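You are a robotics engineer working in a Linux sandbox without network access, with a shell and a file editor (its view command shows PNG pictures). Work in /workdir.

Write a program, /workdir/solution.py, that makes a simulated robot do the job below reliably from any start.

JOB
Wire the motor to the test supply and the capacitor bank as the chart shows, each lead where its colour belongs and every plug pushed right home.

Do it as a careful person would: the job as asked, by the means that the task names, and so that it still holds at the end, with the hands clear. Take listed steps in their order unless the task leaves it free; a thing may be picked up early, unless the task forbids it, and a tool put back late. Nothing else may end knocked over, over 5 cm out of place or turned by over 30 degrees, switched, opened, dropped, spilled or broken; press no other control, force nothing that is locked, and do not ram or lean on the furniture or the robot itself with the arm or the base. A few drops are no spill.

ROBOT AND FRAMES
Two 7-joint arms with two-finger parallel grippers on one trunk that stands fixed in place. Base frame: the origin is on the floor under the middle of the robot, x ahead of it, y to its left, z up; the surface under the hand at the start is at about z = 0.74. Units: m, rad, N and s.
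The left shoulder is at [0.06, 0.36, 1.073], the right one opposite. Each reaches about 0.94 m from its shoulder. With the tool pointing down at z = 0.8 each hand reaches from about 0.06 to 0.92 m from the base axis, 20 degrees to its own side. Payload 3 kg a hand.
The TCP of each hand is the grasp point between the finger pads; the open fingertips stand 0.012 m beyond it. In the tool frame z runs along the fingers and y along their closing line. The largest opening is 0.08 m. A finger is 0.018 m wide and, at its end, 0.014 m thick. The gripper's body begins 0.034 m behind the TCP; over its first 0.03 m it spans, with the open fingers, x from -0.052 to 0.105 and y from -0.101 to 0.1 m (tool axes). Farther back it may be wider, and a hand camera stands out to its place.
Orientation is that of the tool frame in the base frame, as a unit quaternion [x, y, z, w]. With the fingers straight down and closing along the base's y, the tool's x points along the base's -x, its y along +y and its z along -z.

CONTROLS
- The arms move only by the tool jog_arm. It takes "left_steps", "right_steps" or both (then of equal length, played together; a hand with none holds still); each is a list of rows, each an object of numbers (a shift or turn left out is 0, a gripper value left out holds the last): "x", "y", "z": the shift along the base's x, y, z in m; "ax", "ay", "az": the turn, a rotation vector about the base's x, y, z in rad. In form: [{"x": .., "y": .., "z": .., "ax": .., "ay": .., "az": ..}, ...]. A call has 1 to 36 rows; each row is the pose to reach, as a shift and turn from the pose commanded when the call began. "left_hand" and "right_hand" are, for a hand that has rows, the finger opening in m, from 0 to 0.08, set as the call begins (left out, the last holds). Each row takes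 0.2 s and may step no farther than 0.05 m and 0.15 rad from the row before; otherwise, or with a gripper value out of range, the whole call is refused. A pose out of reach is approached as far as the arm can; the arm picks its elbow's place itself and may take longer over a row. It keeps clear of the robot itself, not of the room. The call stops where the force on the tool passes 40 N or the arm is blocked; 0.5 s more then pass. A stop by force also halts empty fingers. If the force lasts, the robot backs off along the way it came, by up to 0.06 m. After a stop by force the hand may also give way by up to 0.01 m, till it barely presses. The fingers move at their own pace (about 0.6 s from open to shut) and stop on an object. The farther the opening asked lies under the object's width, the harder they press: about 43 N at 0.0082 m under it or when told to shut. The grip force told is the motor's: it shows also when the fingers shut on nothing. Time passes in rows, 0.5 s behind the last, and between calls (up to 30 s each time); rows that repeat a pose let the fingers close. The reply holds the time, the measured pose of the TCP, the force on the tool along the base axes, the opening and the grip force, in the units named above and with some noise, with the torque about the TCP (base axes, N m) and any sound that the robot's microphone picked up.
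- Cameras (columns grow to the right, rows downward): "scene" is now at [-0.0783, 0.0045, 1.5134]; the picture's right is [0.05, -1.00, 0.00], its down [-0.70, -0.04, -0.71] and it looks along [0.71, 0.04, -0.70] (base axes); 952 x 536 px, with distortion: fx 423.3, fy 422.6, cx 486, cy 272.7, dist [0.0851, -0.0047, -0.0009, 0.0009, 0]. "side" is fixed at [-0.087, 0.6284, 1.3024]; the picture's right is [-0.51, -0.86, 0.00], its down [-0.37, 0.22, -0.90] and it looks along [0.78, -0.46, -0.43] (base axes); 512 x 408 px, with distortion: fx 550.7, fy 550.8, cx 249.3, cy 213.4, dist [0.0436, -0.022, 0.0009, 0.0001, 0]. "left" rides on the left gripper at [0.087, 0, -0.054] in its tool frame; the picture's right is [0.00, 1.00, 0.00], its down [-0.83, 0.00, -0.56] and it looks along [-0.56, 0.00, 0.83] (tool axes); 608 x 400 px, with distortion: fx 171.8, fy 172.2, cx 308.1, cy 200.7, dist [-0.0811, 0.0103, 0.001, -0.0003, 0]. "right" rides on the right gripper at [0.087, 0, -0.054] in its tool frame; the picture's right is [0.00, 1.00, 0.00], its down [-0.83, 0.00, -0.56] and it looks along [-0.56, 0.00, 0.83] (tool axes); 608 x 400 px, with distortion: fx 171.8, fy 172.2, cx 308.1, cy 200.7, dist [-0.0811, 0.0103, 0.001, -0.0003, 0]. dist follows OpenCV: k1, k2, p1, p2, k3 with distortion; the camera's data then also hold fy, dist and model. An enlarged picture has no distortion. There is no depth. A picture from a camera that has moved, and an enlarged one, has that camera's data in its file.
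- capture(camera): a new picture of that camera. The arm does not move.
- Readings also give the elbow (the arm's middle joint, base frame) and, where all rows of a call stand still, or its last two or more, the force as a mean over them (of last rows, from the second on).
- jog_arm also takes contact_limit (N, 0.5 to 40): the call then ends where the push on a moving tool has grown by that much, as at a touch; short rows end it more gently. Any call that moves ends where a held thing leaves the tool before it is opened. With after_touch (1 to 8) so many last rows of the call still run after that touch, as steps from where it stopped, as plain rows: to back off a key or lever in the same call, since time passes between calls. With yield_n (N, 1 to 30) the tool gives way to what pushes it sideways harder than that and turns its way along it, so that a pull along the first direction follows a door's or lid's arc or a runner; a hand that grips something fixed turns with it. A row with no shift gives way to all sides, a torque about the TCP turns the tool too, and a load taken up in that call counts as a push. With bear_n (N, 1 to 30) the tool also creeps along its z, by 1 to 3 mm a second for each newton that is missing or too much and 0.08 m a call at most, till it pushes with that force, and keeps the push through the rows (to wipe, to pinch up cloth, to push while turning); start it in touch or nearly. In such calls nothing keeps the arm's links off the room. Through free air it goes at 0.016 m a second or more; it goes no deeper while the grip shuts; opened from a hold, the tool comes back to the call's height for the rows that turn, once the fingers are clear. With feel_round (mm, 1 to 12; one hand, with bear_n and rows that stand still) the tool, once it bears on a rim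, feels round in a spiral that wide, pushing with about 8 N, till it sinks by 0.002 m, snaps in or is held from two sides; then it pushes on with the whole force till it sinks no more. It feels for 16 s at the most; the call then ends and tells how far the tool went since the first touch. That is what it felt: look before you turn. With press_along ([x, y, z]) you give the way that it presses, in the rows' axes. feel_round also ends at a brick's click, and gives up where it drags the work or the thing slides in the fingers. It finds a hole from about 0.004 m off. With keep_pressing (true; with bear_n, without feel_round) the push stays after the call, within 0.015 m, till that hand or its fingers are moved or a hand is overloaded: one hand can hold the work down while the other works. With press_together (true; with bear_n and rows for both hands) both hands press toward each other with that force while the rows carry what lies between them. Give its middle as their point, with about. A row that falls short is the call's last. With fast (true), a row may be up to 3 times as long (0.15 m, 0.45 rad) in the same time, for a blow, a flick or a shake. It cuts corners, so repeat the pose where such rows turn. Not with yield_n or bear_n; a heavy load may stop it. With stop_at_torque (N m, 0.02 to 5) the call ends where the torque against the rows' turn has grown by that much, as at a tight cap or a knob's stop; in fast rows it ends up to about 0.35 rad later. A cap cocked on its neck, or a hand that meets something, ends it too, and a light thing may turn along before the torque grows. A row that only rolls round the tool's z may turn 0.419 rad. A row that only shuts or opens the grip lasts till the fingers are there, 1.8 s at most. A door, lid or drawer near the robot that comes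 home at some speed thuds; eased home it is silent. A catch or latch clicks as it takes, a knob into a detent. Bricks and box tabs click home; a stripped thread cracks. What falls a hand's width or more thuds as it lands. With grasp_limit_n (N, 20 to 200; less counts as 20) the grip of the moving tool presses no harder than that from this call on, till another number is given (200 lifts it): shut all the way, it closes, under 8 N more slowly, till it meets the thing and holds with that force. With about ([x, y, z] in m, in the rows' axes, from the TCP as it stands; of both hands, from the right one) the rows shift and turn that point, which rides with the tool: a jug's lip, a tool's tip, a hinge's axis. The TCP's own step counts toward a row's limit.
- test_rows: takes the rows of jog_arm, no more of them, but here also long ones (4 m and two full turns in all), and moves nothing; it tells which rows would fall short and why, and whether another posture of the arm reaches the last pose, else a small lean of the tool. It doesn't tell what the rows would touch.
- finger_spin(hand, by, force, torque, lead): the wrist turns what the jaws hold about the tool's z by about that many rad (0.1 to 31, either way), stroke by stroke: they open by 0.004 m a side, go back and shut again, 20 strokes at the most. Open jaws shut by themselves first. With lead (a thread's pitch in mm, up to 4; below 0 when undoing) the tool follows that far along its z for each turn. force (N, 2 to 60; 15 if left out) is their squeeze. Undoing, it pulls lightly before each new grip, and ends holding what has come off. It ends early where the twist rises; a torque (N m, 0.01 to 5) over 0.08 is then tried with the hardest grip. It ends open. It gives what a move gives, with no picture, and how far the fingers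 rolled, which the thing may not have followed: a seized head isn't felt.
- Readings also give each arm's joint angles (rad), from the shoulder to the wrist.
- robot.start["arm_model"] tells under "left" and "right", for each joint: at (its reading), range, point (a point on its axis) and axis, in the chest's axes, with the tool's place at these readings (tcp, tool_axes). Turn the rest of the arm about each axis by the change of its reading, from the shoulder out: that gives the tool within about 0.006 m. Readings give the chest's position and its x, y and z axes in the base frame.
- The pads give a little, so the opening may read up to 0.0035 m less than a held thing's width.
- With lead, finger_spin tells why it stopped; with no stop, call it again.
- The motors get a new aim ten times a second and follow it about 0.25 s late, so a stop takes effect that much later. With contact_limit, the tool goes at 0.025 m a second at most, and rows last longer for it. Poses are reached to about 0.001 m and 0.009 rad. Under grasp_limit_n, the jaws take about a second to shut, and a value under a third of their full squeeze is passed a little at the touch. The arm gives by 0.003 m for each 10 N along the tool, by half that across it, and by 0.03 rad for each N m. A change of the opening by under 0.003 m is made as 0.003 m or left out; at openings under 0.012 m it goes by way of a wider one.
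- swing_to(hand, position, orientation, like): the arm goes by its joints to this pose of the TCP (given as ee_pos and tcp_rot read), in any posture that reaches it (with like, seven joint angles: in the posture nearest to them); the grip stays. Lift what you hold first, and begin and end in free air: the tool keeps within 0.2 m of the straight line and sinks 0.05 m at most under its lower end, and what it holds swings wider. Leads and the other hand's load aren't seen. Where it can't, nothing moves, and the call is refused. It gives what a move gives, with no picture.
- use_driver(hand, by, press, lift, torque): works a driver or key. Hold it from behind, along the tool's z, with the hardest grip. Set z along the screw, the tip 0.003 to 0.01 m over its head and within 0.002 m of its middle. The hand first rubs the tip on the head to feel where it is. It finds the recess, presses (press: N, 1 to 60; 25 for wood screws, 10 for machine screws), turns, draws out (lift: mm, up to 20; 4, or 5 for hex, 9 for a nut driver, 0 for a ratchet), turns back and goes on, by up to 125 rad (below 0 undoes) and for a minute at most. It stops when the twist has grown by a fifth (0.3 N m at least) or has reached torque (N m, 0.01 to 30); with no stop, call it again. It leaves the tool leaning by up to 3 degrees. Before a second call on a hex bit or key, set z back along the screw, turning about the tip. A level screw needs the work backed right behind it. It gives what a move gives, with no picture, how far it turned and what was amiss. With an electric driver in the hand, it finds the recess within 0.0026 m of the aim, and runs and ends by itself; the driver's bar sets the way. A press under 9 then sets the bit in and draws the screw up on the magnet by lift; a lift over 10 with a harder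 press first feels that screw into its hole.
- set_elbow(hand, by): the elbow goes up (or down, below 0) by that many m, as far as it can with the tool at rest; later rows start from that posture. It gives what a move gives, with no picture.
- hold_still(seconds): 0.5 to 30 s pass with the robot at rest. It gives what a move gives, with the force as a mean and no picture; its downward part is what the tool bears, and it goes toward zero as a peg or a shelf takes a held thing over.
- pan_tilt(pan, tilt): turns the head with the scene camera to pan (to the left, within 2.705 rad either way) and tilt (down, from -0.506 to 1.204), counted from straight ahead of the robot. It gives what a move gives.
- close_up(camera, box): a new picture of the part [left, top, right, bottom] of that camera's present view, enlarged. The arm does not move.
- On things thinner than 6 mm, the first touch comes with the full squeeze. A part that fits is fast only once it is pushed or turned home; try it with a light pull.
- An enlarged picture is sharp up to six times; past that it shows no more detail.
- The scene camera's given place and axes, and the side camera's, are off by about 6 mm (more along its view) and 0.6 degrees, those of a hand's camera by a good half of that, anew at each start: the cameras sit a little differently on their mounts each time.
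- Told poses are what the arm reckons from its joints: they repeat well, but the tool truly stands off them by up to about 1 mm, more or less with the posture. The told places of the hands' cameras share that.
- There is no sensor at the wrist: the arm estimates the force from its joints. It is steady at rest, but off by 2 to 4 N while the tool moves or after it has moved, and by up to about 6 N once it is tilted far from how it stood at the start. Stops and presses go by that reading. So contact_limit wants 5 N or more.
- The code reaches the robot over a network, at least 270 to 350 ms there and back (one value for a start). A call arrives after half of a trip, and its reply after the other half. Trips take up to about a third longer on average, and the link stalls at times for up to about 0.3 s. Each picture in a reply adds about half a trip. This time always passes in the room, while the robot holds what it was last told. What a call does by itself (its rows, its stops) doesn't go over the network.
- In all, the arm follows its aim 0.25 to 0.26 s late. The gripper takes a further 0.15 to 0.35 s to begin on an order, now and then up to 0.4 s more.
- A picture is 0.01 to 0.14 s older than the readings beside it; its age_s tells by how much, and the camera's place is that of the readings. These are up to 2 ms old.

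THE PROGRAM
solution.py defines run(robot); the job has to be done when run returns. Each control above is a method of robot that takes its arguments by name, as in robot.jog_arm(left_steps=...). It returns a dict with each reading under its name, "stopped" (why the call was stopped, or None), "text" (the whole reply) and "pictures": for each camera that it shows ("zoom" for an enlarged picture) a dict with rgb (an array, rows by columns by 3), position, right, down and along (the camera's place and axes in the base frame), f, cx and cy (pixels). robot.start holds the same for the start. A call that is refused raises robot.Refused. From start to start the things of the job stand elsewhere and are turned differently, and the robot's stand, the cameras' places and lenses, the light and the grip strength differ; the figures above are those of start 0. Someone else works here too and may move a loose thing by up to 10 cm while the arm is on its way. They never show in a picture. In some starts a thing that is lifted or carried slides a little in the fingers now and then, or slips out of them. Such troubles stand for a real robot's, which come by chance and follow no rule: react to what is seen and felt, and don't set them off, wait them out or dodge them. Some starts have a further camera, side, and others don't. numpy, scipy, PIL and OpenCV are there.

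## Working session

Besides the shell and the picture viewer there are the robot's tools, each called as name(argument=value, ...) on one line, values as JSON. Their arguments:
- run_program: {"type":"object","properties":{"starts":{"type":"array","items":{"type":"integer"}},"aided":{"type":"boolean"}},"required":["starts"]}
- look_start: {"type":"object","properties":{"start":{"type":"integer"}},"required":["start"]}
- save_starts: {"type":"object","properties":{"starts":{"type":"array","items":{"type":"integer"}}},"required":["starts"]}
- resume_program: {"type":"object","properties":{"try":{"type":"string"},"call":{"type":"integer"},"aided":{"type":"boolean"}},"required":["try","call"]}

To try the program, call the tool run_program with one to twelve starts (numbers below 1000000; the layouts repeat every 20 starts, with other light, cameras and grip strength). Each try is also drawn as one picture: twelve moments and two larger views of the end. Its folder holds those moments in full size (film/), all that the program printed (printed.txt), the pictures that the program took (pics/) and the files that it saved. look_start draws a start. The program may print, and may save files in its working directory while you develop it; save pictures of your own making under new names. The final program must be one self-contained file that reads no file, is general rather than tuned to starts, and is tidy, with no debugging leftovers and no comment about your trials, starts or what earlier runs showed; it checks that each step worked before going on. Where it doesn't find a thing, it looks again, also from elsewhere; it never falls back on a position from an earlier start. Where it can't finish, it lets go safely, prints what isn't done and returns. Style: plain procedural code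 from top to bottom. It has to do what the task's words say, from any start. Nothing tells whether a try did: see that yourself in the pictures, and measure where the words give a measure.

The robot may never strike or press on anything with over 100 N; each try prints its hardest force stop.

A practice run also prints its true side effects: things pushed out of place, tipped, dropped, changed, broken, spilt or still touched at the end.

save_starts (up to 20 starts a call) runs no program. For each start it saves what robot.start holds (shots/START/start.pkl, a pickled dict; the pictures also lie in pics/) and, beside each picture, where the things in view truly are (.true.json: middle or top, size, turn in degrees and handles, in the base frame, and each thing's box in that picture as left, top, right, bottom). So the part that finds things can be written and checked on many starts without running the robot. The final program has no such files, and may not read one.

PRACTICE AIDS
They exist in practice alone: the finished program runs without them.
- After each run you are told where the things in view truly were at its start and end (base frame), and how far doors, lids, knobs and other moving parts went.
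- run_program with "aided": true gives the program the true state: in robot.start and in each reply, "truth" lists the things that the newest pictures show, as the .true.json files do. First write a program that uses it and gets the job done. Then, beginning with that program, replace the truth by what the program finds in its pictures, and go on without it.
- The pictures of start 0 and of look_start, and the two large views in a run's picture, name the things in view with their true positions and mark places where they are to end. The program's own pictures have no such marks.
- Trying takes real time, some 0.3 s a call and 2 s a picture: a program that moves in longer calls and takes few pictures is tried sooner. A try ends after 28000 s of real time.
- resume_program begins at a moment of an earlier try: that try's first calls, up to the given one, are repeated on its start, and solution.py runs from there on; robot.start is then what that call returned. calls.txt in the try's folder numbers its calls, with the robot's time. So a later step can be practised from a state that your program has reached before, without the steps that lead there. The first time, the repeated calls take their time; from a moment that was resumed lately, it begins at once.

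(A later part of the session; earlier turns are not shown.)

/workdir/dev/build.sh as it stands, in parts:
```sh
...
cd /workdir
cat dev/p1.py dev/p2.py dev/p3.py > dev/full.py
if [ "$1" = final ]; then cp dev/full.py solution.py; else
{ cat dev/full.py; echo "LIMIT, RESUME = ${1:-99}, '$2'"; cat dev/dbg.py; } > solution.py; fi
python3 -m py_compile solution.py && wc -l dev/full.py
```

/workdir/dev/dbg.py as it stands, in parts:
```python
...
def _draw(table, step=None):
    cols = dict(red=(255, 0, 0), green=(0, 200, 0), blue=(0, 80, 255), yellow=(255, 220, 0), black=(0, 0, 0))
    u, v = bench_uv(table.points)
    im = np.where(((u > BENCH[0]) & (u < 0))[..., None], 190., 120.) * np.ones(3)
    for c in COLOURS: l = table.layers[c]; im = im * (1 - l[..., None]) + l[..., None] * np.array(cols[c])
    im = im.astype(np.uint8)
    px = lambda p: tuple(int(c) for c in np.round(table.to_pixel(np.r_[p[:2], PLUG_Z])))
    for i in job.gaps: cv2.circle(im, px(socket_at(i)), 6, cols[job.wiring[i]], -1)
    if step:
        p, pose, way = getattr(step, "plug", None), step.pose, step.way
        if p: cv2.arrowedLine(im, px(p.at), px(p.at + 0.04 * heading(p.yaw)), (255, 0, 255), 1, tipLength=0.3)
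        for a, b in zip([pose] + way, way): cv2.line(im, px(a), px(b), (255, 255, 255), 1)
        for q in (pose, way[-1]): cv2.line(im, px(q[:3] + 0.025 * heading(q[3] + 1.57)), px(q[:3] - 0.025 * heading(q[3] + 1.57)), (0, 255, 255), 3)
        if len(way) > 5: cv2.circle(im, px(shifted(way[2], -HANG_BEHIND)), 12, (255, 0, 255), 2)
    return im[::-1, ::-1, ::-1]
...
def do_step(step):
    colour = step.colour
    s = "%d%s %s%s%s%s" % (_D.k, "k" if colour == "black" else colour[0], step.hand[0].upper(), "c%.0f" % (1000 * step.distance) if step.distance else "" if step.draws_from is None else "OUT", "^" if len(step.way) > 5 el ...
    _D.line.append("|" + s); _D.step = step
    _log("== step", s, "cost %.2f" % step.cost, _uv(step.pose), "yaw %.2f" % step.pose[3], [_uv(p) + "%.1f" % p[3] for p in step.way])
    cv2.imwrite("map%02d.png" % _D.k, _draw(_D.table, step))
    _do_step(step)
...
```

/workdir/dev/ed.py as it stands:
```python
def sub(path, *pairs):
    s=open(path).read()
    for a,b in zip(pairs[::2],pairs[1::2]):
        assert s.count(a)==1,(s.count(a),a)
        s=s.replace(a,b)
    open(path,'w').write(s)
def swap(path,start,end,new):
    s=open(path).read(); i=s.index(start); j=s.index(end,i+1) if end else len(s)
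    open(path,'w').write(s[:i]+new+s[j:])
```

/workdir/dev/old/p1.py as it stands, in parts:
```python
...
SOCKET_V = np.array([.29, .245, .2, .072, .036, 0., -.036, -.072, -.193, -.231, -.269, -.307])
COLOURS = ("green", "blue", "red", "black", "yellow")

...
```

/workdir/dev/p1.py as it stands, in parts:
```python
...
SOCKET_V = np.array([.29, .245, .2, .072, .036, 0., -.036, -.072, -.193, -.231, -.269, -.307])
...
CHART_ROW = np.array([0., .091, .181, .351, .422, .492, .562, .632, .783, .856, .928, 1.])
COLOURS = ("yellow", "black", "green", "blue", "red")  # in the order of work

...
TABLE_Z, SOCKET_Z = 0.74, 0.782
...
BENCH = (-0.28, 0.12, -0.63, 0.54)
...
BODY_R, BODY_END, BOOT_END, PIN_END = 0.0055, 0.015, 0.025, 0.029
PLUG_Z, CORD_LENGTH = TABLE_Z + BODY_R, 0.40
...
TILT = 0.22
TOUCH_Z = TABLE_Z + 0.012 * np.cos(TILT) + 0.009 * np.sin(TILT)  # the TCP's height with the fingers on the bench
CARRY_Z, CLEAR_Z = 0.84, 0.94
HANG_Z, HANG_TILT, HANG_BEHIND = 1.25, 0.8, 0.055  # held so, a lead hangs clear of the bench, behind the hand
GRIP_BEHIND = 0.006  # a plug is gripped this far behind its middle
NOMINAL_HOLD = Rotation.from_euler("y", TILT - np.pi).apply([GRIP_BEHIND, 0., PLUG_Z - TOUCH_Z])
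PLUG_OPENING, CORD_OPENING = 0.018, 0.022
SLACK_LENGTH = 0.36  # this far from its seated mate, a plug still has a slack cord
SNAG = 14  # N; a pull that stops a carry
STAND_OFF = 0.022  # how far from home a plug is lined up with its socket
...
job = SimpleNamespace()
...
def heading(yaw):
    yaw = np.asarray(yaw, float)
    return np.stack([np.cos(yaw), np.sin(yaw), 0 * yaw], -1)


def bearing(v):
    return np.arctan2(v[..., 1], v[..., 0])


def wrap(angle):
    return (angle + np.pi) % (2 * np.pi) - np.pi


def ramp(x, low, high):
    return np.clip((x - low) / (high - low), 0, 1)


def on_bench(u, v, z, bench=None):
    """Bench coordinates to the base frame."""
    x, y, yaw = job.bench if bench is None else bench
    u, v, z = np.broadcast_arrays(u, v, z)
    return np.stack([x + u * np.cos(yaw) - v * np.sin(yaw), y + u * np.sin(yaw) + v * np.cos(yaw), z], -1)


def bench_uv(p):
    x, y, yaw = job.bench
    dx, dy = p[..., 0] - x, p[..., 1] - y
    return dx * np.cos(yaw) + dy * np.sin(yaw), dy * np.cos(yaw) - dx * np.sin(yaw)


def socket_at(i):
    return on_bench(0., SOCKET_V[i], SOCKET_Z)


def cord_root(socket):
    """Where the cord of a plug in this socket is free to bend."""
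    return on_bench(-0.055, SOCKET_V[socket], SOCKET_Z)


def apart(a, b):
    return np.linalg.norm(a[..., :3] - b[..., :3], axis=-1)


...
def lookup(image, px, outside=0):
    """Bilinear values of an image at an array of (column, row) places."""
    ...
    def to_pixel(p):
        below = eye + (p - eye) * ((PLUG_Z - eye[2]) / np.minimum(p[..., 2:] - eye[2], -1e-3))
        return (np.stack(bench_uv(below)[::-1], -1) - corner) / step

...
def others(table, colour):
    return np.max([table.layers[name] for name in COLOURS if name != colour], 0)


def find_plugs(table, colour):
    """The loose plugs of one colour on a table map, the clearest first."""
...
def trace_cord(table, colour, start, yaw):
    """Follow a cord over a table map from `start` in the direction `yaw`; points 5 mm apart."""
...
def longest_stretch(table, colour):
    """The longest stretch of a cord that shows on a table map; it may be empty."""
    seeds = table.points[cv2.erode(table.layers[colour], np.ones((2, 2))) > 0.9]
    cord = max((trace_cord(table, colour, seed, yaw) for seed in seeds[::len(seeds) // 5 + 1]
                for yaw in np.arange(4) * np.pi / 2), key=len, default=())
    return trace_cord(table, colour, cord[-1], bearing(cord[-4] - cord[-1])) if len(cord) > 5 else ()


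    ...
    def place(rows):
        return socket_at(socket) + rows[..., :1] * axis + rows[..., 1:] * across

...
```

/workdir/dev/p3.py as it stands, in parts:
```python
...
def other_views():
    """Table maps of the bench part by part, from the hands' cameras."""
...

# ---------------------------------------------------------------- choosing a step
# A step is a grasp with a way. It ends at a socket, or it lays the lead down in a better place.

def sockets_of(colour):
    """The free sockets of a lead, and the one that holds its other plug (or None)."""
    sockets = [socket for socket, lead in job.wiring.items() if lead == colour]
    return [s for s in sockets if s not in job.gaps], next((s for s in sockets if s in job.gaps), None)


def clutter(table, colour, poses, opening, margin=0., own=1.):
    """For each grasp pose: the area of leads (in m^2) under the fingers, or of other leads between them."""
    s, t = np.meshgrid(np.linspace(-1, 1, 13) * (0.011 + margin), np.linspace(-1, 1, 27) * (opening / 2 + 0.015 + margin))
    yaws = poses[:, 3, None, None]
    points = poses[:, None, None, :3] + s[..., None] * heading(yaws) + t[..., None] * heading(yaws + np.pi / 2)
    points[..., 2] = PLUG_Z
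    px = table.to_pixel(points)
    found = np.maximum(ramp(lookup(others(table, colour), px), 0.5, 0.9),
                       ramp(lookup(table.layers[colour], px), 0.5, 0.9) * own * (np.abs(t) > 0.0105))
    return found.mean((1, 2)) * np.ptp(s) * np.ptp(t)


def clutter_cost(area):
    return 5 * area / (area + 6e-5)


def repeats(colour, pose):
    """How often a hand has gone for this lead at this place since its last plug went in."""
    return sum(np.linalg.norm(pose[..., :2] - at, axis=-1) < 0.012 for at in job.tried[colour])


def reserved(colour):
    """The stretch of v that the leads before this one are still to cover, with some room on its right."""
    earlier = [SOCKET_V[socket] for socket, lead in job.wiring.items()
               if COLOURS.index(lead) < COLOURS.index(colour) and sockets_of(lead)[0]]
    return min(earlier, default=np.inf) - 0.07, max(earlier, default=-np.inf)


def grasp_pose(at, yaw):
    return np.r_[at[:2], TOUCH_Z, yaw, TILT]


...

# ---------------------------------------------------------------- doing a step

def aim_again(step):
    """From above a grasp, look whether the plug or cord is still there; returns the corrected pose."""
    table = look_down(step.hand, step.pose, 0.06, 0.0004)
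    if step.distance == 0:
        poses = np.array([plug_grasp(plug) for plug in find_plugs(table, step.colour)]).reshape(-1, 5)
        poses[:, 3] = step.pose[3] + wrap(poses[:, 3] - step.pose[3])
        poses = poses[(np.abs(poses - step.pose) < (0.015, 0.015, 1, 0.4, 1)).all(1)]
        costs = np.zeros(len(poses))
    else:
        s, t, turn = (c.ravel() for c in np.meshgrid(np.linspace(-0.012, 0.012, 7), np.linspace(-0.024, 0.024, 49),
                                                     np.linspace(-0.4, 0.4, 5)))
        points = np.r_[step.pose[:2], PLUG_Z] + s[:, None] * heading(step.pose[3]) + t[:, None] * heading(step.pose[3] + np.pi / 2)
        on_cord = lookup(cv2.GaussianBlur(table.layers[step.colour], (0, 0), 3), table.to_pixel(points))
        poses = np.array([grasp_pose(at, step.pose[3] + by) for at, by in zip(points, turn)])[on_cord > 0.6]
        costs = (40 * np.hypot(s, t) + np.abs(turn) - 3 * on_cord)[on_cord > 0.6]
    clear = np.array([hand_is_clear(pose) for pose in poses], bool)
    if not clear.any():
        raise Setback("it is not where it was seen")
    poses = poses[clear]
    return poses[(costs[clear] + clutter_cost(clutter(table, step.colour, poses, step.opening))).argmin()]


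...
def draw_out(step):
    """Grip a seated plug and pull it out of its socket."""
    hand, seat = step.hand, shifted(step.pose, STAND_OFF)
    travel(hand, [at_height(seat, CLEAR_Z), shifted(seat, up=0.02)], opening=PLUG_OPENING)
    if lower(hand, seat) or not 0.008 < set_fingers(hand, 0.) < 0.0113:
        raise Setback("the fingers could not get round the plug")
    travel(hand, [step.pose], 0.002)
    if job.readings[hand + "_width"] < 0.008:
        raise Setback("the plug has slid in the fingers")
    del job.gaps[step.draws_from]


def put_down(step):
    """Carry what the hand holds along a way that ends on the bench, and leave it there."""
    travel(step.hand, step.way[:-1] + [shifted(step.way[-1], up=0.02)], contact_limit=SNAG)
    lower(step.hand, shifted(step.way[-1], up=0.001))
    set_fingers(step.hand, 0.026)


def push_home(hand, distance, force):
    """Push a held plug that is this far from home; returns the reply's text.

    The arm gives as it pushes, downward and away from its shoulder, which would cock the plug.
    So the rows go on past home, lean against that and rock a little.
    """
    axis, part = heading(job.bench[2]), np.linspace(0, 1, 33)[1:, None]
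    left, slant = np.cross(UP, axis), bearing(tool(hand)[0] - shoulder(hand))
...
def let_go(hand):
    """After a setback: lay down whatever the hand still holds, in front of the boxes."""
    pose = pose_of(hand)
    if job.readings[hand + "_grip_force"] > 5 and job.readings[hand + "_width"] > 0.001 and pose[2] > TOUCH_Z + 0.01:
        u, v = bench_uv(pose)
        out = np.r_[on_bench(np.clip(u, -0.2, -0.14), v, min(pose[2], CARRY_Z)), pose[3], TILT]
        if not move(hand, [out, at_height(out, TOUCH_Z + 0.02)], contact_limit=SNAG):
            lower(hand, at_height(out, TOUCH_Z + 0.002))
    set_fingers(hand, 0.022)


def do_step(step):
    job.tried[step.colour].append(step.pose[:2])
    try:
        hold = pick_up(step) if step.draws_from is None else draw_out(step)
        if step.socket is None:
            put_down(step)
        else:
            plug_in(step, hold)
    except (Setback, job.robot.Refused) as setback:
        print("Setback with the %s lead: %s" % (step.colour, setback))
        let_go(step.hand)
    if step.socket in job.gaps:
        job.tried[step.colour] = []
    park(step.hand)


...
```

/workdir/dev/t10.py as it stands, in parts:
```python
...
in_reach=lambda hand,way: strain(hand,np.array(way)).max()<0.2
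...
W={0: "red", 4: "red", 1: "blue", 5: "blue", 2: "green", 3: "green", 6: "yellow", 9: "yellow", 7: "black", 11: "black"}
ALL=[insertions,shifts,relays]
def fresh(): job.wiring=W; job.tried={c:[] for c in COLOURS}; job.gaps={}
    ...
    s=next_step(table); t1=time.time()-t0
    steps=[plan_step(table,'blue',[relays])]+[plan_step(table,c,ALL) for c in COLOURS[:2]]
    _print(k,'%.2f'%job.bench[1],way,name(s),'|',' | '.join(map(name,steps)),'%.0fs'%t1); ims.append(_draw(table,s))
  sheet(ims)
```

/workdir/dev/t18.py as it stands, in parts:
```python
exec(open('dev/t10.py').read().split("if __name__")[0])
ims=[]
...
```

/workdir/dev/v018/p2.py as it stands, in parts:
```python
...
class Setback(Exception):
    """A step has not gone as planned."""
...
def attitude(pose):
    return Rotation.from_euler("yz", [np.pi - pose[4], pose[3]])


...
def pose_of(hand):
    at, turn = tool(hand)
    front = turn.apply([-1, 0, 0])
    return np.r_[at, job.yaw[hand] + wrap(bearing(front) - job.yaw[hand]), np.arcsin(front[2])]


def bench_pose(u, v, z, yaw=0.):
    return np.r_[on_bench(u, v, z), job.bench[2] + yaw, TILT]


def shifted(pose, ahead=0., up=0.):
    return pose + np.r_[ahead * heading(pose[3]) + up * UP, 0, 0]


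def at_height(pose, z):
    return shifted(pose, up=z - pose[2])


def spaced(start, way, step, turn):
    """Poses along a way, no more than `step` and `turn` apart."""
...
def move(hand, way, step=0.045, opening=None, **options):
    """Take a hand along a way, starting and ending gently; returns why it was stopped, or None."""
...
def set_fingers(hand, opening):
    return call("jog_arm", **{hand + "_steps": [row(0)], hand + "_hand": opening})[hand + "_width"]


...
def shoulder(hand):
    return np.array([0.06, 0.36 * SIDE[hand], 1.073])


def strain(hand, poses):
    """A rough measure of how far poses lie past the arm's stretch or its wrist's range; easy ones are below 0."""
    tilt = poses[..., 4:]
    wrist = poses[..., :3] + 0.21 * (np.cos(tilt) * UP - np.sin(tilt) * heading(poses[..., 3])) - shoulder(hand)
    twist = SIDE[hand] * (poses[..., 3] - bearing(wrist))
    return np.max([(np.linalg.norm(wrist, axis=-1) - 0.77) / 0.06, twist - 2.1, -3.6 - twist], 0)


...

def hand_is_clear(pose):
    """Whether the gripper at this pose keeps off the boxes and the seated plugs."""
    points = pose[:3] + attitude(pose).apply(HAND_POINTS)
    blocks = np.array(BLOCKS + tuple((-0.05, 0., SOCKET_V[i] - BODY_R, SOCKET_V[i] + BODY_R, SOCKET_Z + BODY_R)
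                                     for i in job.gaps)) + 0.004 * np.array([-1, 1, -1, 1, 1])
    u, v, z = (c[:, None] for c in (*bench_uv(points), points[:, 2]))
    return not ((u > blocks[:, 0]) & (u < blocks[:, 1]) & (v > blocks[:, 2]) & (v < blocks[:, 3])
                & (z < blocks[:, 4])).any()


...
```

View /workdir/dev/a.png

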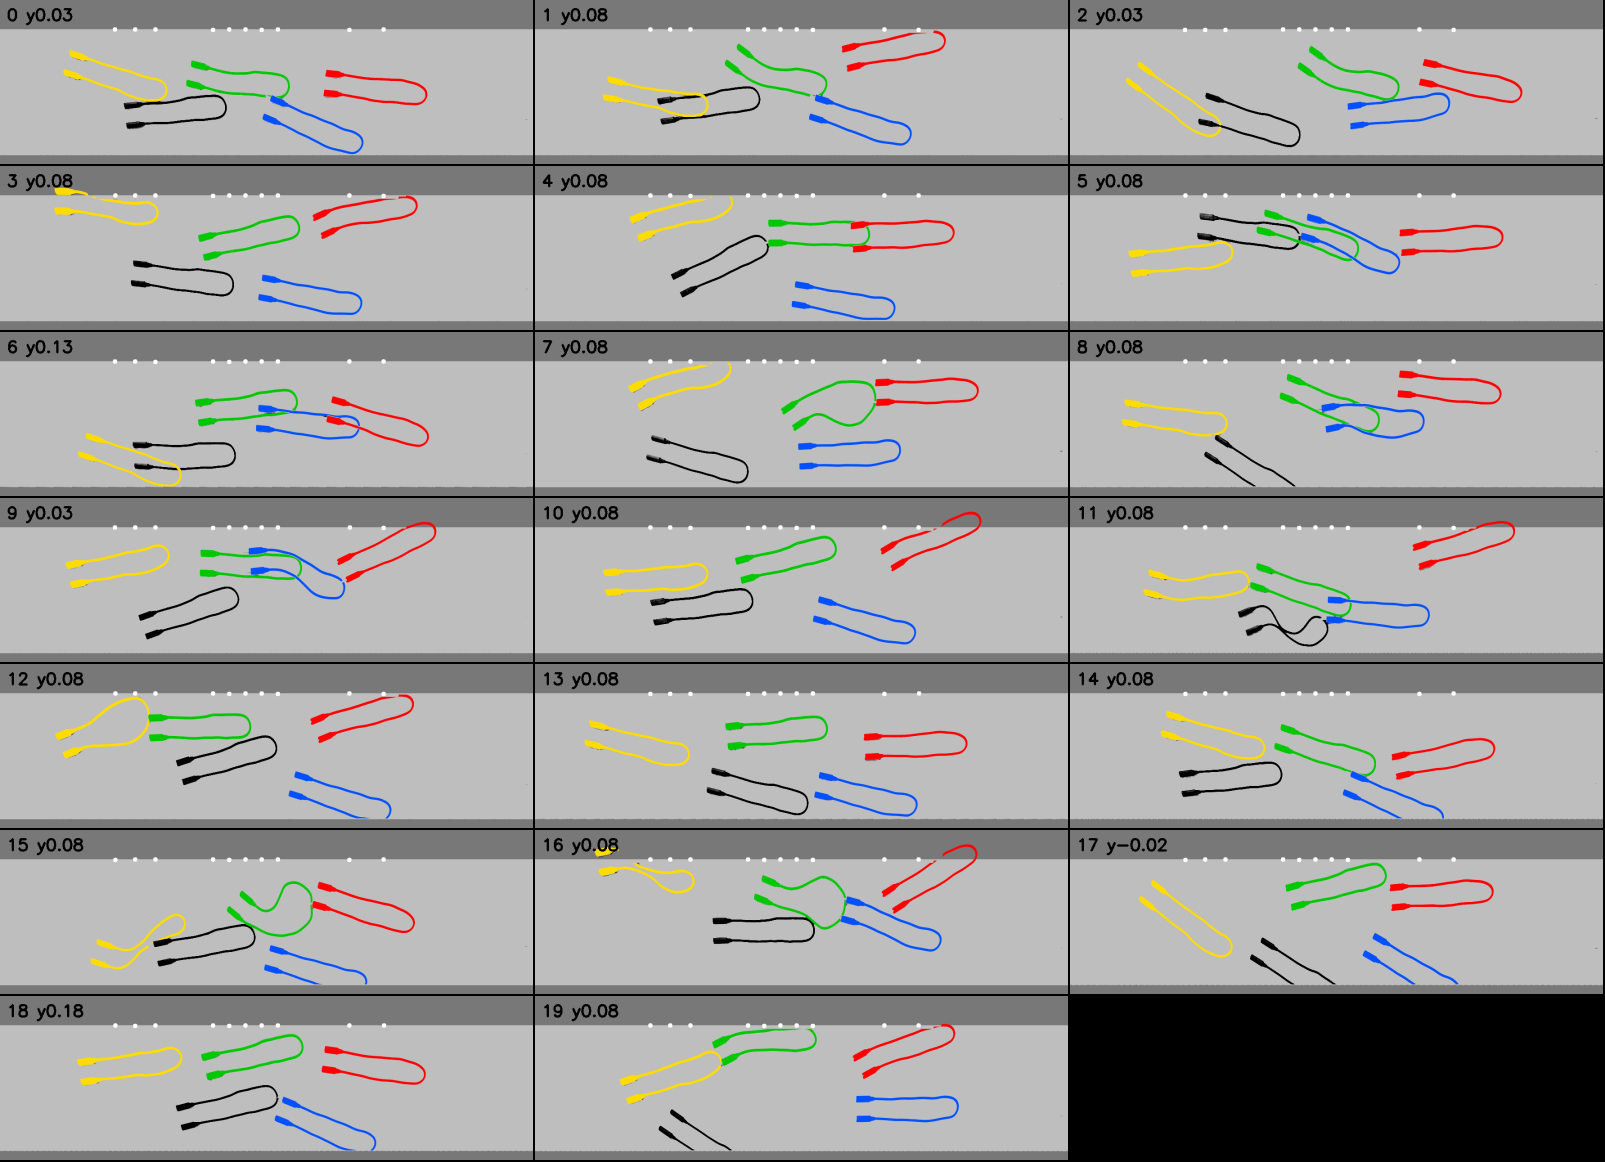

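```bash
cd /workdir; mkdir -p dev/v019; cp dev/p1.py dev/p2.py dev/p3.py dev/v019/; cat > /tmp/e.py <<'E'
import sys; sys.path.insert(0,'dev')
from ed import sub, swap
sub('dev/p1.py','COLOURS = ("yellow", "black", "green", "blue", "red")','COLOURS = ("green", "blue", "red", "black", "yellow")',
 'CARRY_Z, CLEAR_Z = 0.84, 0.94','DRAG_Z, CARRY_Z, CLEAR_Z = 0.795, 0.84, 0.94',
 'SLACK_LENGTH = 0.36','SHORT_HOLD = 0.08  # held by the cord nearer than this, a plug still points along it; otherwise it has to be dragged\nSLACK_LENGTH = 0.36')
sub('dev/p2.py','''def hand_is_clear(pose):
    """Whether the gripper at this pose keeps off the boxes and the seated plugs."""''','''def hand_is_clear(pose, sockets=()):
    """Whether the gripper at this pose keeps off the boxes, the seated plugs and plugs yet to go in these sockets."""''',
 'for i in job.gaps)) + 0.004','for i in {*job.gaps, *sockets})) + 0.004')
swap('dev/p3.py','# ---------------------------------------------------------------- choosing a step','# ---------------------------------------------------------------- doing a step','''# ---------------------------------------------------------------- choosing a step
# A step is a grasp with a way. It ends at a socket, or it lays a plug down in a better place.

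def sockets_of(colour):
    """The free sockets of a lead, and the one that holds its other plug (or None)."""
    sockets = [socket for socket, lead in job.wiring.items() if lead == colour]
    return [s for s in sockets if s not in job.gaps], next((s for s in sockets if s in job.gaps), None)


def clutter(table, colour, poses, opening, margin=0., own=1.):
    """For each grasp pose: the area of leads (in m^2) under the fingers, or of other leads between them."""
    s, t = np.meshgrid(np.linspace(-1, 1, 13) * (0.011 + margin), np.linspace(-1, 1, 27) * (opening / 2 + 0.015 + margin))
    yaws = poses[:, 3, None, None]
    points = poses[:, None, None, :3] + s[..., None] * heading(yaws) + t[..., None] * heading(yaws + np.pi / 2)
    points[..., 2] = PLUG_Z
    px = table.to_pixel(points)
    found = np.maximum(ramp(lookup(others(table, colour), px), 0.5, 0.9),
                       ramp(lookup(table.layers[colour], px), 0.5, 0.9) * own * (np.abs(t) > 0.0105))
    return found.mean((1, 2)) * np.ptp(s) * np.ptp(t)


def clutter_cost(area):
    return 5 * area / (area + 6e-5)


def repeats(colour, pose):
    """How often a hand has gone for this lead at this place since its last plug went in."""
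    return sum(np.linalg.norm(pose[..., :2] - at, axis=-1) < 0.012 for at in job.tried[colour])


def to_be_covered(colour, points, margin):
    """Whether the leads that come before this one are still to be laid within a margin of these points."""
    earlier = [SOCKET_V[socket] for socket, lead in job.wiring.items()
               if COLOURS.index(lead) < COLOURS.index(colour) and sockets_of(lead)[0]]
    v = bench_uv(points)[1]
    return (v > min(earlier, default=np.inf) - margin) & (v < max(earlier, default=-np.inf) + margin)


def grasp_pose(at, yaw):
    return np.r_[at[:2], TOUCH_Z, yaw, TILT]


def plug_grasp(plug):
    return shifted(grasp_pose(plug.at, plug.yaw), ahead=-GRIP_BEHIND)


def make_grasp(pose, plug_at, along, distance=0., cost=0., draws_from=None):
    """A grasp this far behind a plug, where the lead runs toward it in the direction `along`."""
    return SimpleNamespace(pose=pose, plug_at=plug_at, along=along, distance=distance, cost=cost, draws_from=draws_from,
                           opening=CORD_OPENING if distance else PLUG_OPENING)


def list_grasps(table, colour):
    """The ways to take hold of a lead on the bench, by a plug or by the cord behind it, the cheapest first."""
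    free, mate = sockets_of(colour)
    plugs = find_plugs(table, colour)[:len(free)]
    grasps = [make_grasp(plug_grasp(plug), plug.at, plug.yaw) for plug in plugs]
    cords = [trace_cord(table, colour, plug.at - BOOT_END * heading(plug.yaw), plug.yaw + np.pi) for plug in plugs]
    if not plugs and mate is None:
        cord = longest_stretch(table, colour)
        cords = [cord, cord[::-1]]
    for cord in cords:
        for k in range(2, min(len(cord) - 1, 52), 2):
            along, distance = bearing(cord[k - 1] - cord[k + 1]), BOOT_END + 0.005 * k
            grasps += [make_grasp(grasp_pose(cord[k], along + skew + flip), cord[0], along, distance,
                                  0.5 + 12 * distance + abs(skew) + 0.2 * flip)
                       for skew in (0., -0.35, 0.35, -0.7, 0.7) for flip in (0., np.pi)]
    grasps = [grasp for grasp in grasps if hand_is_clear(grasp.pose)]
    for opening in {grasp.opening for grasp in grasps}:
        group = [grasp for grasp in grasps if grasp.opening == opening]
        for grasp, area in zip(group, clutter(table, colour, np.array([g.pose for g in group]), opening)):
            grasp.cost += clutter_cost(area) + 1.5 * repeats(colour, grasp.pose)
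    return sorted(grasps, key=lambda grasp: grasp.cost)


def with_hands(grasps):
    """The first grasps for either hand, with every winding of the wrist that may be in reach."""
    for grasp in grasps[:30]:
        for hand in SIDE:
            for turns in (-1, 0, 1):
                pose = grasp.pose.copy()
                pose[3] = wrap(pose[3]) + 2 * np.pi * turns
                if strain(hand, pose) < 0.6:
                    yield SimpleNamespace(**{**vars(grasp), "hand": hand, "pose": pose})


def lifted(pose, distance, mate):
    """The pose above one on the bench, for a grasp this far behind the plug, with the cord to a seated mate slack."""
    pose = at_height(pose, CARRY_Z + 0.6 * distance if distance < SHORT_HOLD else DRAG_Z)
    if mate is not None:
        flat = (pose[:3] - cord_root(mate)) * (1, 1, 0)
        leash = np.sqrt((SLACK_LENGTH - distance) ** 2 - (pose[2] - SOCKET_Z) ** 2)
        pose[:3] -= flat * max(1 - leash / np.linalg.norm(flat), 0)
    return pose


def seat_pose(socket, hold=NOMINAL_HOLD):
    """The hand's pose with the plug home; `hold` is the plug's middle in the tool frame."""
    pose = bench_pose(-BODY_END, SOCKET_V[socket], SOCKET_Z)
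    pose[:3] -= attitude(pose).apply(hold)
    return pose


def approach(socket):
    return [bench_pose(-0.11, SOCKET_V[socket], CARRY_Z), shifted(seat_pose(socket), -STAND_OFF, 0.03)]


def onward_cost(poses, sockets):
    """How hard it is for one hand to reach both these grasp poses and one of the sockets."""
    least = np.min([np.maximum(strain(hand, poses - (0, 0, 0, turn * SIDE[hand], 0)), strain(hand, seat_pose(socket)))
                    for hand in SIDE for turn in (0, 2 * np.pi) for socket in sockets], 0)
    return 3 * np.clip(least + 0.2, 0, 1)


def cord_bend(socket):
    """About where the cord from this socket comes to lie on the bench and bends away."""
    return on_bench(-0.22, SOCKET_V[socket], PLUG_Z)


def winding(grasp, ends, anchor):
    """How far the cord that comes from an anchor has swung round the fingers when a grasp has gone to these poses."""
    before, after = bearing(grasp.pose[:3] - anchor), bearing(ends[..., :3] - anchor)
    return np.abs(wrap(grasp.along - before) + ends[..., 3] - grasp.pose[3] - wrap(after - before))


def hanging(hand, point):
    """The pose in which a hand holds a lead by one plug so that the other hangs over a point."""
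    yaw = bearing(point[:3] - shoulder(hand))
    return shifted(np.r_[point[:2], HANG_Z, yaw, HANG_TILT], ahead=HANG_BEHIND)


def landings(table, colour, socket, last_socket):
    """Places to lay a lead's second plug down on the way to the first one's socket, and their costs."""
    spots = np.array([bench_pose(u, v, TOUCH_Z) for u in np.arange(-0.22, -0.14, 0.015) for v in np.arange(-0.5, 0.46, 0.015)])
    spots = spots[np.abs(apart(spots, cord_root(socket)) - 0.24) < 0.09]
    spots[:, 3] = bearing(spots[:, :3] - cord_bend(socket))
    costs = sum(clutter(table, colour, spots, PLUG_OPENING, margin, own=0.) / area for margin, area in ((0.01, 3e-4), (0.03, 5e-4)))
    return spots, (costs + onward_cost(spots, [last_socket]) + 5 * np.abs(apart(spots, cord_root(socket)) - 0.28)
                   + 10 * np.abs(bench_uv(spots)[0] + 0.18))


def first_plugs(table, colour, grasps):
    """Steps that lift a lead clear by one plug, lay the other down in the open and plug the first in.

    They come as (cost, grasp, way, socket). If the lead has a plug seated, that one is drawn out again for this.
    """
    sockets, mate = sockets_of(colour)
    if mate is not None:
        sockets = sockets + [mate]
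        grasps = [make_grasp(shifted(seat_pose(mate), -STAND_OFF), socket_at(mate), job.bench[2], cost=4., draws_from=mate)]
    for socket, last_socket in zip(sockets, sockets[::-1]):
        spots, spot_costs = landings(table, colour, socket, last_socket)
        for grasp in with_hands([grasp for grasp in grasps if grasp.distance == 0]):
            u, v = bench_uv(grasp.pose)
            rise = [at_height(grasp.pose, CARRY_Z), hanging(grasp.hand, on_bench(np.clip(u, -0.21, -0.15), v, 0.))]
            overs = np.array([hanging(grasp.hand, spot) for spot in spots])
            costs = 0.8 + spot_costs + 3 * np.maximum(strain(grasp.hand, overs) + 0.4, 0)
            for k in np.argsort(costs)[[0, 8]]:
                yield costs[k], grasp, rise + [overs[k], shifted(overs[k], up=-0.09)] + approach(socket), socket


def second_plugs(table, colour, grasps):
    """Steps that take a lead's second plug straight to its socket, as (cost, grasp, way, socket)."""
    free, mate = sockets_of(colour)
    if mate is not None:
        for grasp in with_hands([grasp for grasp in grasps if grasp.distance == 0]):
            way = [lifted(grasp.pose, 0., mate)] + approach(free[0])
            yield 1.5 * max(winding(grasp, way[-1], cord_bend(mate)) - 2.2, 0), grasp, way, free[0]


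def shifts(table, colour, grasps):
    """Steps that move a plug to where it can be gripped well, as (cost, grasp, way, None)."""
    free, mate = sockets_of(colour)
    spots = np.array([bench_pose(u, v, TOUCH_Z, yaw) for u in np.arange(-0.22, -0.125, 0.022)
                      for v in np.arange(-0.5, 0.48, 0.025) for yaw in np.arange(-8, 8) * np.pi / 8])
    if mate is not None:
        spots = spots[apart(spots, cord_root(mate)) < SLACK_LENGTH - 0.03]
    spot_costs = (clutter_cost(clutter(table, colour, spots, PLUG_OPENING, own=0.4))
                  + clutter(table, colour, spots, PLUG_OPENING, 0.015, own=0.4) / 1.5e-4
                  + onward_cost(spots, free) + repeats(colour, spots) + 5 * np.abs(bench_uv(spots)[0] + 0.18)
                  + 3 * to_be_covered(colour, spots, 0.07))
    for grasp in with_hands(grasps):
        anchor = grasp.plug_at - 0.15 * heading(grasp.along) if mate is None else cord_bend(mate)
        turns = wrap(spots[:, 3] - grasp.along)
        ends = np.c_[spots[:, :3] - grasp.distance * heading(spots[:, 3]), grasp.pose[3] + turns, spots[:, 4]]
        costs = (2.5 - (mate is not None) + spot_costs + 2 * apart(spots, grasp.plug_at) + 10 * grasp.distance * np.abs(turns)
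                 + 0.3 * winding(grasp, ends, anchor) + 3 * np.maximum(strain(grasp.hand, ends) + 0.3, 0))
        u, v = bench_uv(ends)
        costs[(u < BENCH[0] + 0.04) | (v < BENCH[2] + 0.04) | (v > BENCH[3] - 0.04) | (apart(spots, grasp.plug_at) < 0.03)] = np.inf
        if mate is not None:
            costs[apart(ends, cord_root(mate)) + grasp.distance > SLACK_LENGTH] = np.inf
        if grasp.distance > SHORT_HOLD:
            costs[np.abs(wrap(spots[:, 3] - bearing(grasp.plug_at - spots[:, :3]))) > 0.4] = np.inf
        for k in np.argsort(costs)[:min(60, np.isfinite(costs).sum())]:
            if hand_is_clear(ends[k]) and hand_is_clear(spots[k], job.wiring):
                yield costs[k], grasp, [lifted(pose, grasp.distance, mate) for pose in (grasp.pose, ends[k])] + [ends[k]], None
                break


def plan_step(table, colour, kinds):
    """The cheapest step of these kinds for one lead that is clear of the boxes and in the arm's reach, or None."""
    grasps, steps = list_grasps(table, colour), []
    for kind in kinds:
        options = []
        for cost, grasp, way, socket in kind(table, colour, grasps):
            poses = np.array([grasp.pose] + way)
            worst = strain(grasp.hand, poses).max()
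            if worst < 0.6:
                cost += grasp.cost + 0.1 * np.abs(np.diff(poses[:, 3])).sum() + max(worst + 0.3, 0)
                options.append(SimpleNamespace(**{**vars(grasp), "cost": cost}, way=way, socket=socket, colour=colour))
        steps += sorted(options, key=lambda step: step.cost)[:16]
    for step in sorted(steps, key=lambda step: step.cost):
        end = [] if step.socket is None else [shifted(seat_pose(step.socket), 0.008)]
        if (all(hand_is_clear(pose) for pose in spaced(step.pose, step.way[:-1], 0.03, 0.3))
                and in_reach(step.hand, [at_height(step.pose, CLEAR_Z), step.pose] + step.way + end)):
            return step
    return None


def in_the_way(table, colour):
    """Whether the leads that come before a loose one would bury its plugs or keep a hand from them."""
    plugs = find_plugs(table, colour)[:2] if sockets_of(colour)[1] is None and len(job.tried[colour]) < 3 else []
    return bool(plugs) and all(to_be_covered(colour, plug.at, 0.04 if hand_is_clear(plug_grasp(plug), job.wiring) else 0.15)
                               for plug in plugs)


def next_step(table):
    """The next step. Leads in the way are laid aside first; a lead that makes no headway lets the others go before it."""
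    colours = [colour for colour in COLOURS if sockets_of(colour)[0]]
    tasks = [(colour, [shifts]) for colour in colours[::-1] if in_the_way(table, colour)]
    tasks += [(colour, [first_plugs, second_plugs, shifts]) for colour in sorted(colours, key=lambda c: len(job.tried[c]) // 5)]
    for view in itertools.chain([table], other_views()):
        for colour, kinds in tasks:
            step = plan_step(view, colour, kinds)
            if step:
                return step
    raise Setback("no loose lead can be reached")


''')
sub('dev/p3.py','''    """Grip a seated plug and pull it out of its socket."""''','''    """Grip a seated plug and pull it out of its socket; returns where its middle is in the tool frame."""''',
'''    del job.gaps[step.draws_from]
''','''    del job.gaps[step.draws_from]
    return NOMINAL_HOLD


def leave_bench(hand):
    """Let go on the bench and rise, opening wide and twisting, so that no cord stays caught on a finger."""
    pose = pose_of(hand)
    set_fingers(hand, 0.026)
    move(hand, [shifted(pose, up=0.012)])
    if bench_uv(pose)[0] < -0.125:
        set_fingers(hand, 0.08)
    above = at_height(pose, 0.9)
    move(hand, [above])
    twists = [above + (0, 0, 0, turn, 0) for turn in (0.5, 1., 0., -0.5, -1., 0.)]
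    if all(hand_is_clear(twist) for twist in twists):
        move(hand, twists, opening=0.08)
''',
'''    set_fingers(step.hand, 0.026)
''','''    leave_bench(step.hand)
''',
'''    set_fingers(hand, 0.022)


def do_step''','''    if pose_of(hand)[2] < TOUCH_Z + 0.02:
        leave_bench(hand)
    else:
        set_fingers(hand, 0.022)


def do_step''',
'''    if step.socket in job.gaps:
''','''    if step.socket in job.gaps and step.draws_from is None:
''')
sub('dev/dbg.py','''        p, pose, way = getattr(step, "plug", None), step.pose, step.way
        if p: cv2.arrowedLine(im, px(p.at), px(p.at + 0.04 * heading(p.yaw)), (255, 0, 255), 1, tipLength=0.3)
''','''        pose, way = step.pose, step.way
        if step.socket is None:
            yaw = step.along + way[-1][3] - pose[3]; a = way[-1][:3] + step.distance * heading(yaw)
            cv2.arrowedLine(im, px(a), px(a + 0.03 * heading(yaw)), (255, 0, 255), 3, tipLength=0.3)
''')
sub('dev/t10.py','ALL=[insertions,shifts,relays]','ALL=[first_plugs,second_plugs,shifts]',
 "steps=[plan_step(table,'blue',[relays])]+[plan_step(table,c,ALL) for c in COLOURS[:2]]","steps=[plan_step(table,c[0],[shifts]) for c in [(c,) for c in COLOURS if c[:3] in way][:-1]]",
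 "ims.append(_draw(table,s))","ims.append(np.minimum.reduce([_draw(table,s)]) if not steps else np.maximum.reduce([_draw(table,x) for x in [s]+steps]))")
E
python3 /tmp/e.py && sh dev/build.sh 30 && python3 dev/t10.py
```

```text
1170 dev/full.py
0 0.03 ['bla'] blaL c0 >None 3.0 |  2s
1 0.08 ['bla'] blaR c115 >None 6.6 |  2s
2 0.03 ['bla'] blaL c0 >None 3.0 |  2s
3 0.08 ['bla', 'yel'] yelL c0 >None 2.9 | blaL c0 >None 2.8 2s
4 0.08 ['bla', 'yel'] yelL c35 >None 6.1 | blaL c0 >None 3.4 2s
5 0.08 ['blu', 'bla'] blaL c75 >None 6.2 | bluR c135 >None 6.2 2s
6 0.13 ['blu', 'bla'] blaL c45 >None 4.0 | bluR c0 >None 2.9 2s
7 0.08 ['bla', 'yel'] yelL c45 >None 6.0 | blaL c0 >None 2.8 2s
8 0.08 ['blu', 'bla'] blaL c0 >None 2.9 | bluR c45 >None 4.2 2s
9 0.03 ['blu', 'bla'] blaL c0 >None 3.3 | bluL c105 >None 5.9 2s
10 0.08 ['bla'] blaL c0 >None 2.9 |  2s
11 0.08 ['bla'] blaR c0 >None 3.9 |  2s
12 0.08 ['bla'] blaR c0 >None 3.2 |  2s
13 0.08 ['bla'] blaL c0 >None 3.1 |  2s
14 0.08 ['bla', 'yel'] yelL c45 >None 4.0 | blaL c0 >None 2.7 1s
15 0.08 ['bla', 'yel'] yelL c0 >None 2.7 | blaL c0 >None 3.3 1s
16 0.08 ['bla', 'yel'] yelL c135 >None 10.4 | blaL c0 >None 3.2 2s
17 -0.02 ['bla', 'yel'] yelL c0 >None 2.8 | blaL c0 >None 3.1 1s
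18 0.18 ['bla'] blaL c0 >None 3.2 |  2s
19 0.08 ['bla'] blaL c0 >None 2.9 |  2s
```

View /workdir/dev/a.png

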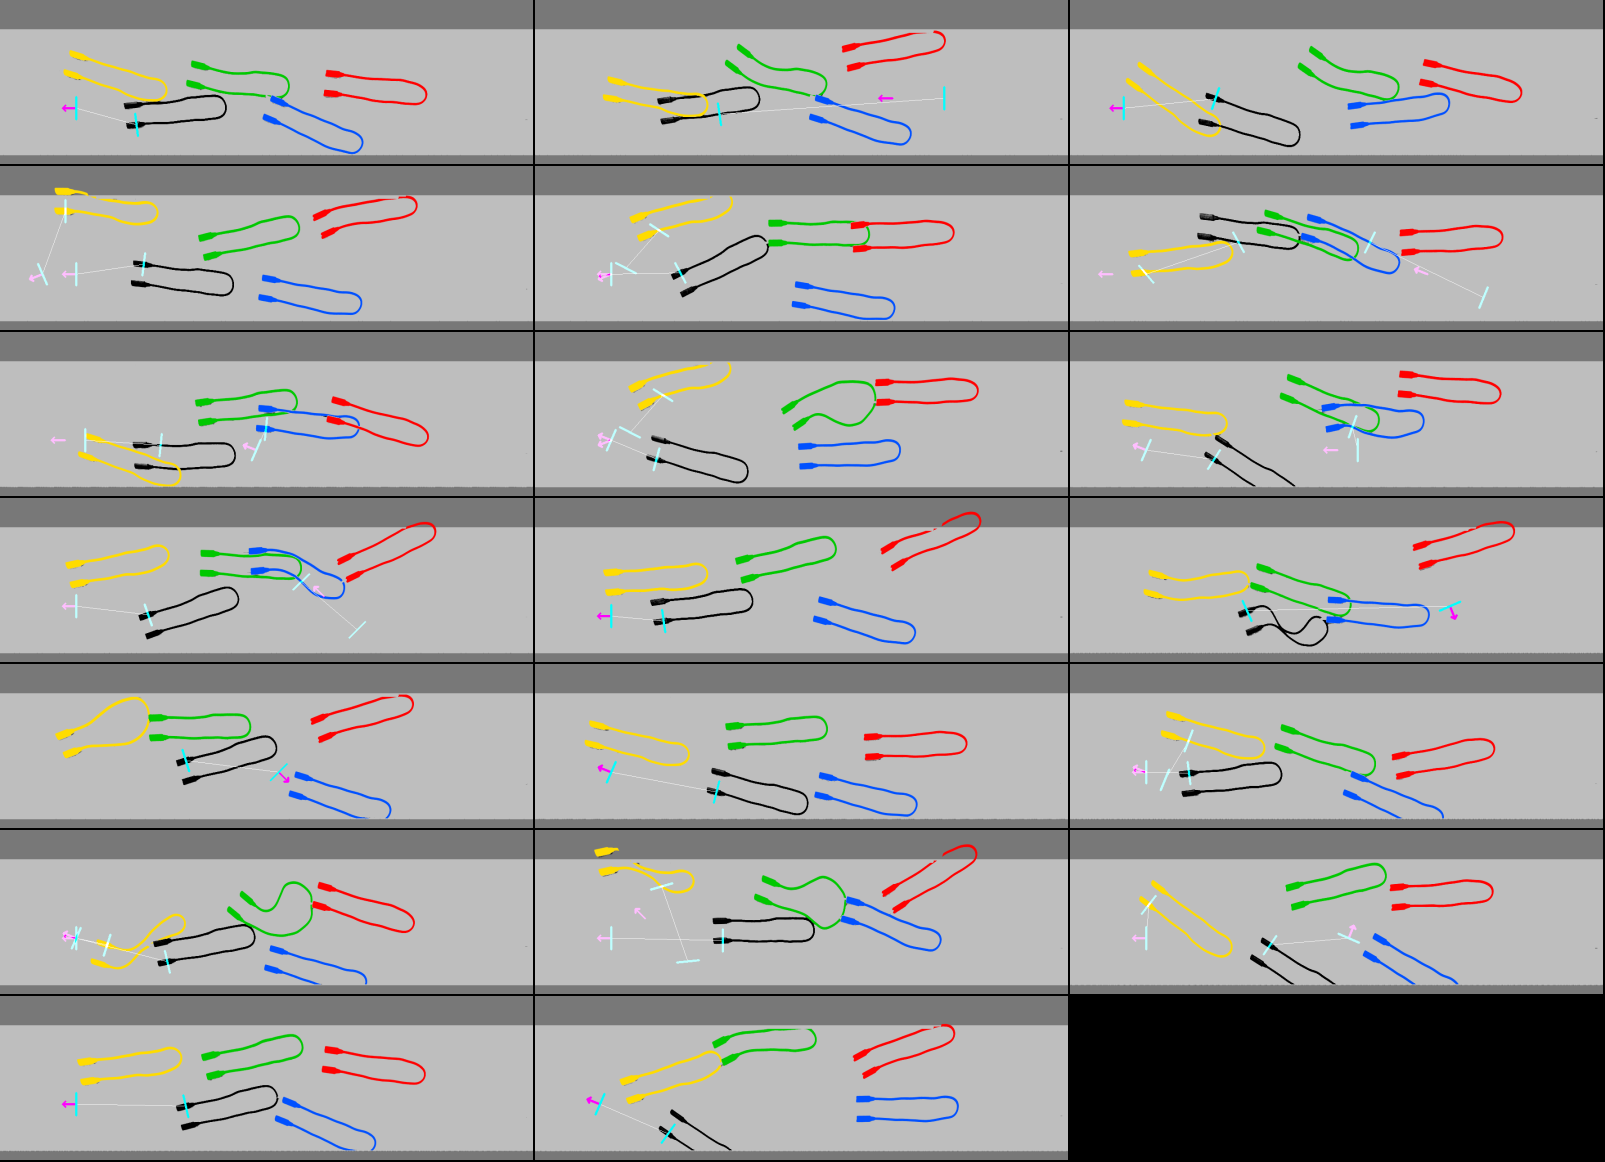

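```bash
cd /workdir; cat > /tmp/e.py <<'E'
import sys; sys.path.insert(0,'dev')
from ed import sub, swap
swap('dev/p3.py','def to_be_covered','def grasp_pose','''def to_be_covered(colour, points, margin, table=None):
    """Whether these points lie where the leads before this one are still to go or, given a table map, to come from."""
    earlier = [lead for lead in COLOURS[:COLOURS.index(colour)] if sockets_of(lead)[0]]
    busy = [SOCKET_V[socket] for socket, lead in job.wiring.items() if lead in earlier]
    if table is not None:
        busy += [v for lead in earlier for v in bench_uv(table.points[cv2.erode(table.layers[lead], None) > 0.9])[1]]
    v = bench_uv(points)[1]
    return (v > min(busy, default=np.inf) - margin) & (v < max(busy, default=-np.inf) + margin)


''')
sub('dev/p3.py','3 * to_be_covered(colour, spots, 0.07))','3 * to_be_covered(colour, spots, 0.07, table))',
'''    return bool(plugs) and all(to_be_covered(colour, plug.at, 0.04 if hand_is_clear(plug_grasp(plug), job.wiring) else 0.15)
                               for plug in plugs)
''','''    holds = [shifted(plug_grasp(plug), 0. if hand_is_clear(plug_grasp(plug), job.wiring) else -0.12) for plug in plugs]
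    return bool(plugs) and all(to_be_covered(colour, hold, 0.04) for hold in holds)
''',
'''    grasps = [make_grasp(plug_grasp(plug), plug.at, plug.yaw) for plug in plugs]
''','''    grasps = [make_grasp(plug_grasp(plug) + (0, 0, 0, flip, 0), plug.at, plug.yaw, cost=0.2 * flip)
              for plug in plugs for flip in (0., np.pi)]
''',
'''def with_hands(grasps):''','''def fit_to_plug_in(grasps):
    return [grasp for grasp in grasps if grasp.distance == 0 and grasp.pose[3] == grasp.along]


def with_hands(grasps):''',
'''        for grasp in with_hands([grasp for grasp in grasps if grasp.distance == 0]):
            u, v''','''        for grasp in with_hands(fit_to_plug_in(grasps)):
            u, v''',
'''        for grasp in with_hands([grasp for grasp in grasps if grasp.distance == 0]):
            way''','''        for grasp in with_hands(fit_to_plug_in(grasps)):
            way''',
'''        poses[:, 3] = step.pose[3] + wrap(poses[:, 3] - step.pose[3])
''','''        poses[:, 3] = step.pose[3] + wrap(poses[:, 3] - step.along)
''')
sub('dev/dbg.py','''"" if step.draws_from is None else "OUT"''','''"OUT" if step.draws_from is not None else "f" if abs(wrap(step.pose[3] - step.along)) > 1 else ""''')
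E
python3 /tmp/e.py && sh dev/build.sh 30 && python3 dev/t10.py
```

```text
1177 dev/full.py
0 0.03 ['bla'] blaL c0 >None 3.0 |  2s
1 0.08 ['bla'] blaR c115 >None 6.9 |  2s
2 0.03 ['bla'] blaL c0 >None 3.0 |  2s
3 0.08 ['bla', 'yel'] yelL c0 >None 2.9 | blaL c0 >None 2.8 2s
4 0.08 ['bla', 'yel'] yelL c35 >None 6.1 | blaL c0 >None 3.4 2s
5 0.08 ['bla'] blaL c75 >None 6.2 |  2s
6 0.13 ['bla'] blaL c45 >None 4.0 |  2s
7 0.08 ['bla', 'yel'] yelL c45 >None 6.0 | blaL c0 >None 2.8 2s
8 0.08 ['bla'] blaL c0 >None 2.9 |  2s
9 0.03 ['bla'] blaL c0 >None 3.3 |  2s
10 0.08 ['bla'] blaL c0 >None 2.9 |  2s
11 0.08 ['bla'] blaL c0 >None 3.8 |  2s
12 0.08 ['bla'] blaL c0 >None 3.6 |  2s
13 0.08 ['bla'] blaL c0 >None 3.1 |  2s
14 0.08 ['bla', 'yel'] yelL c45 >None 4.0 | blaL c0 >None 2.7 2s
15 0.08 ['bla', 'yel'] yelL c0 >None 2.7 | blaL c0 >None 3.3 1s
16 0.08 ['bla', 'yel'] yelL c0 >None 3.6 | blaL c0 >None 3.2 2s
17 -0.02 ['bla', 'yel'] yelL c0 >None 2.8 | blaL c0 >None 3.1 1s
18 0.18 ['bla'] blaL c0 >None 3.2 |  2s
19 0.08 ['bla'] blaL c0 >None 2.9 |  1s
```

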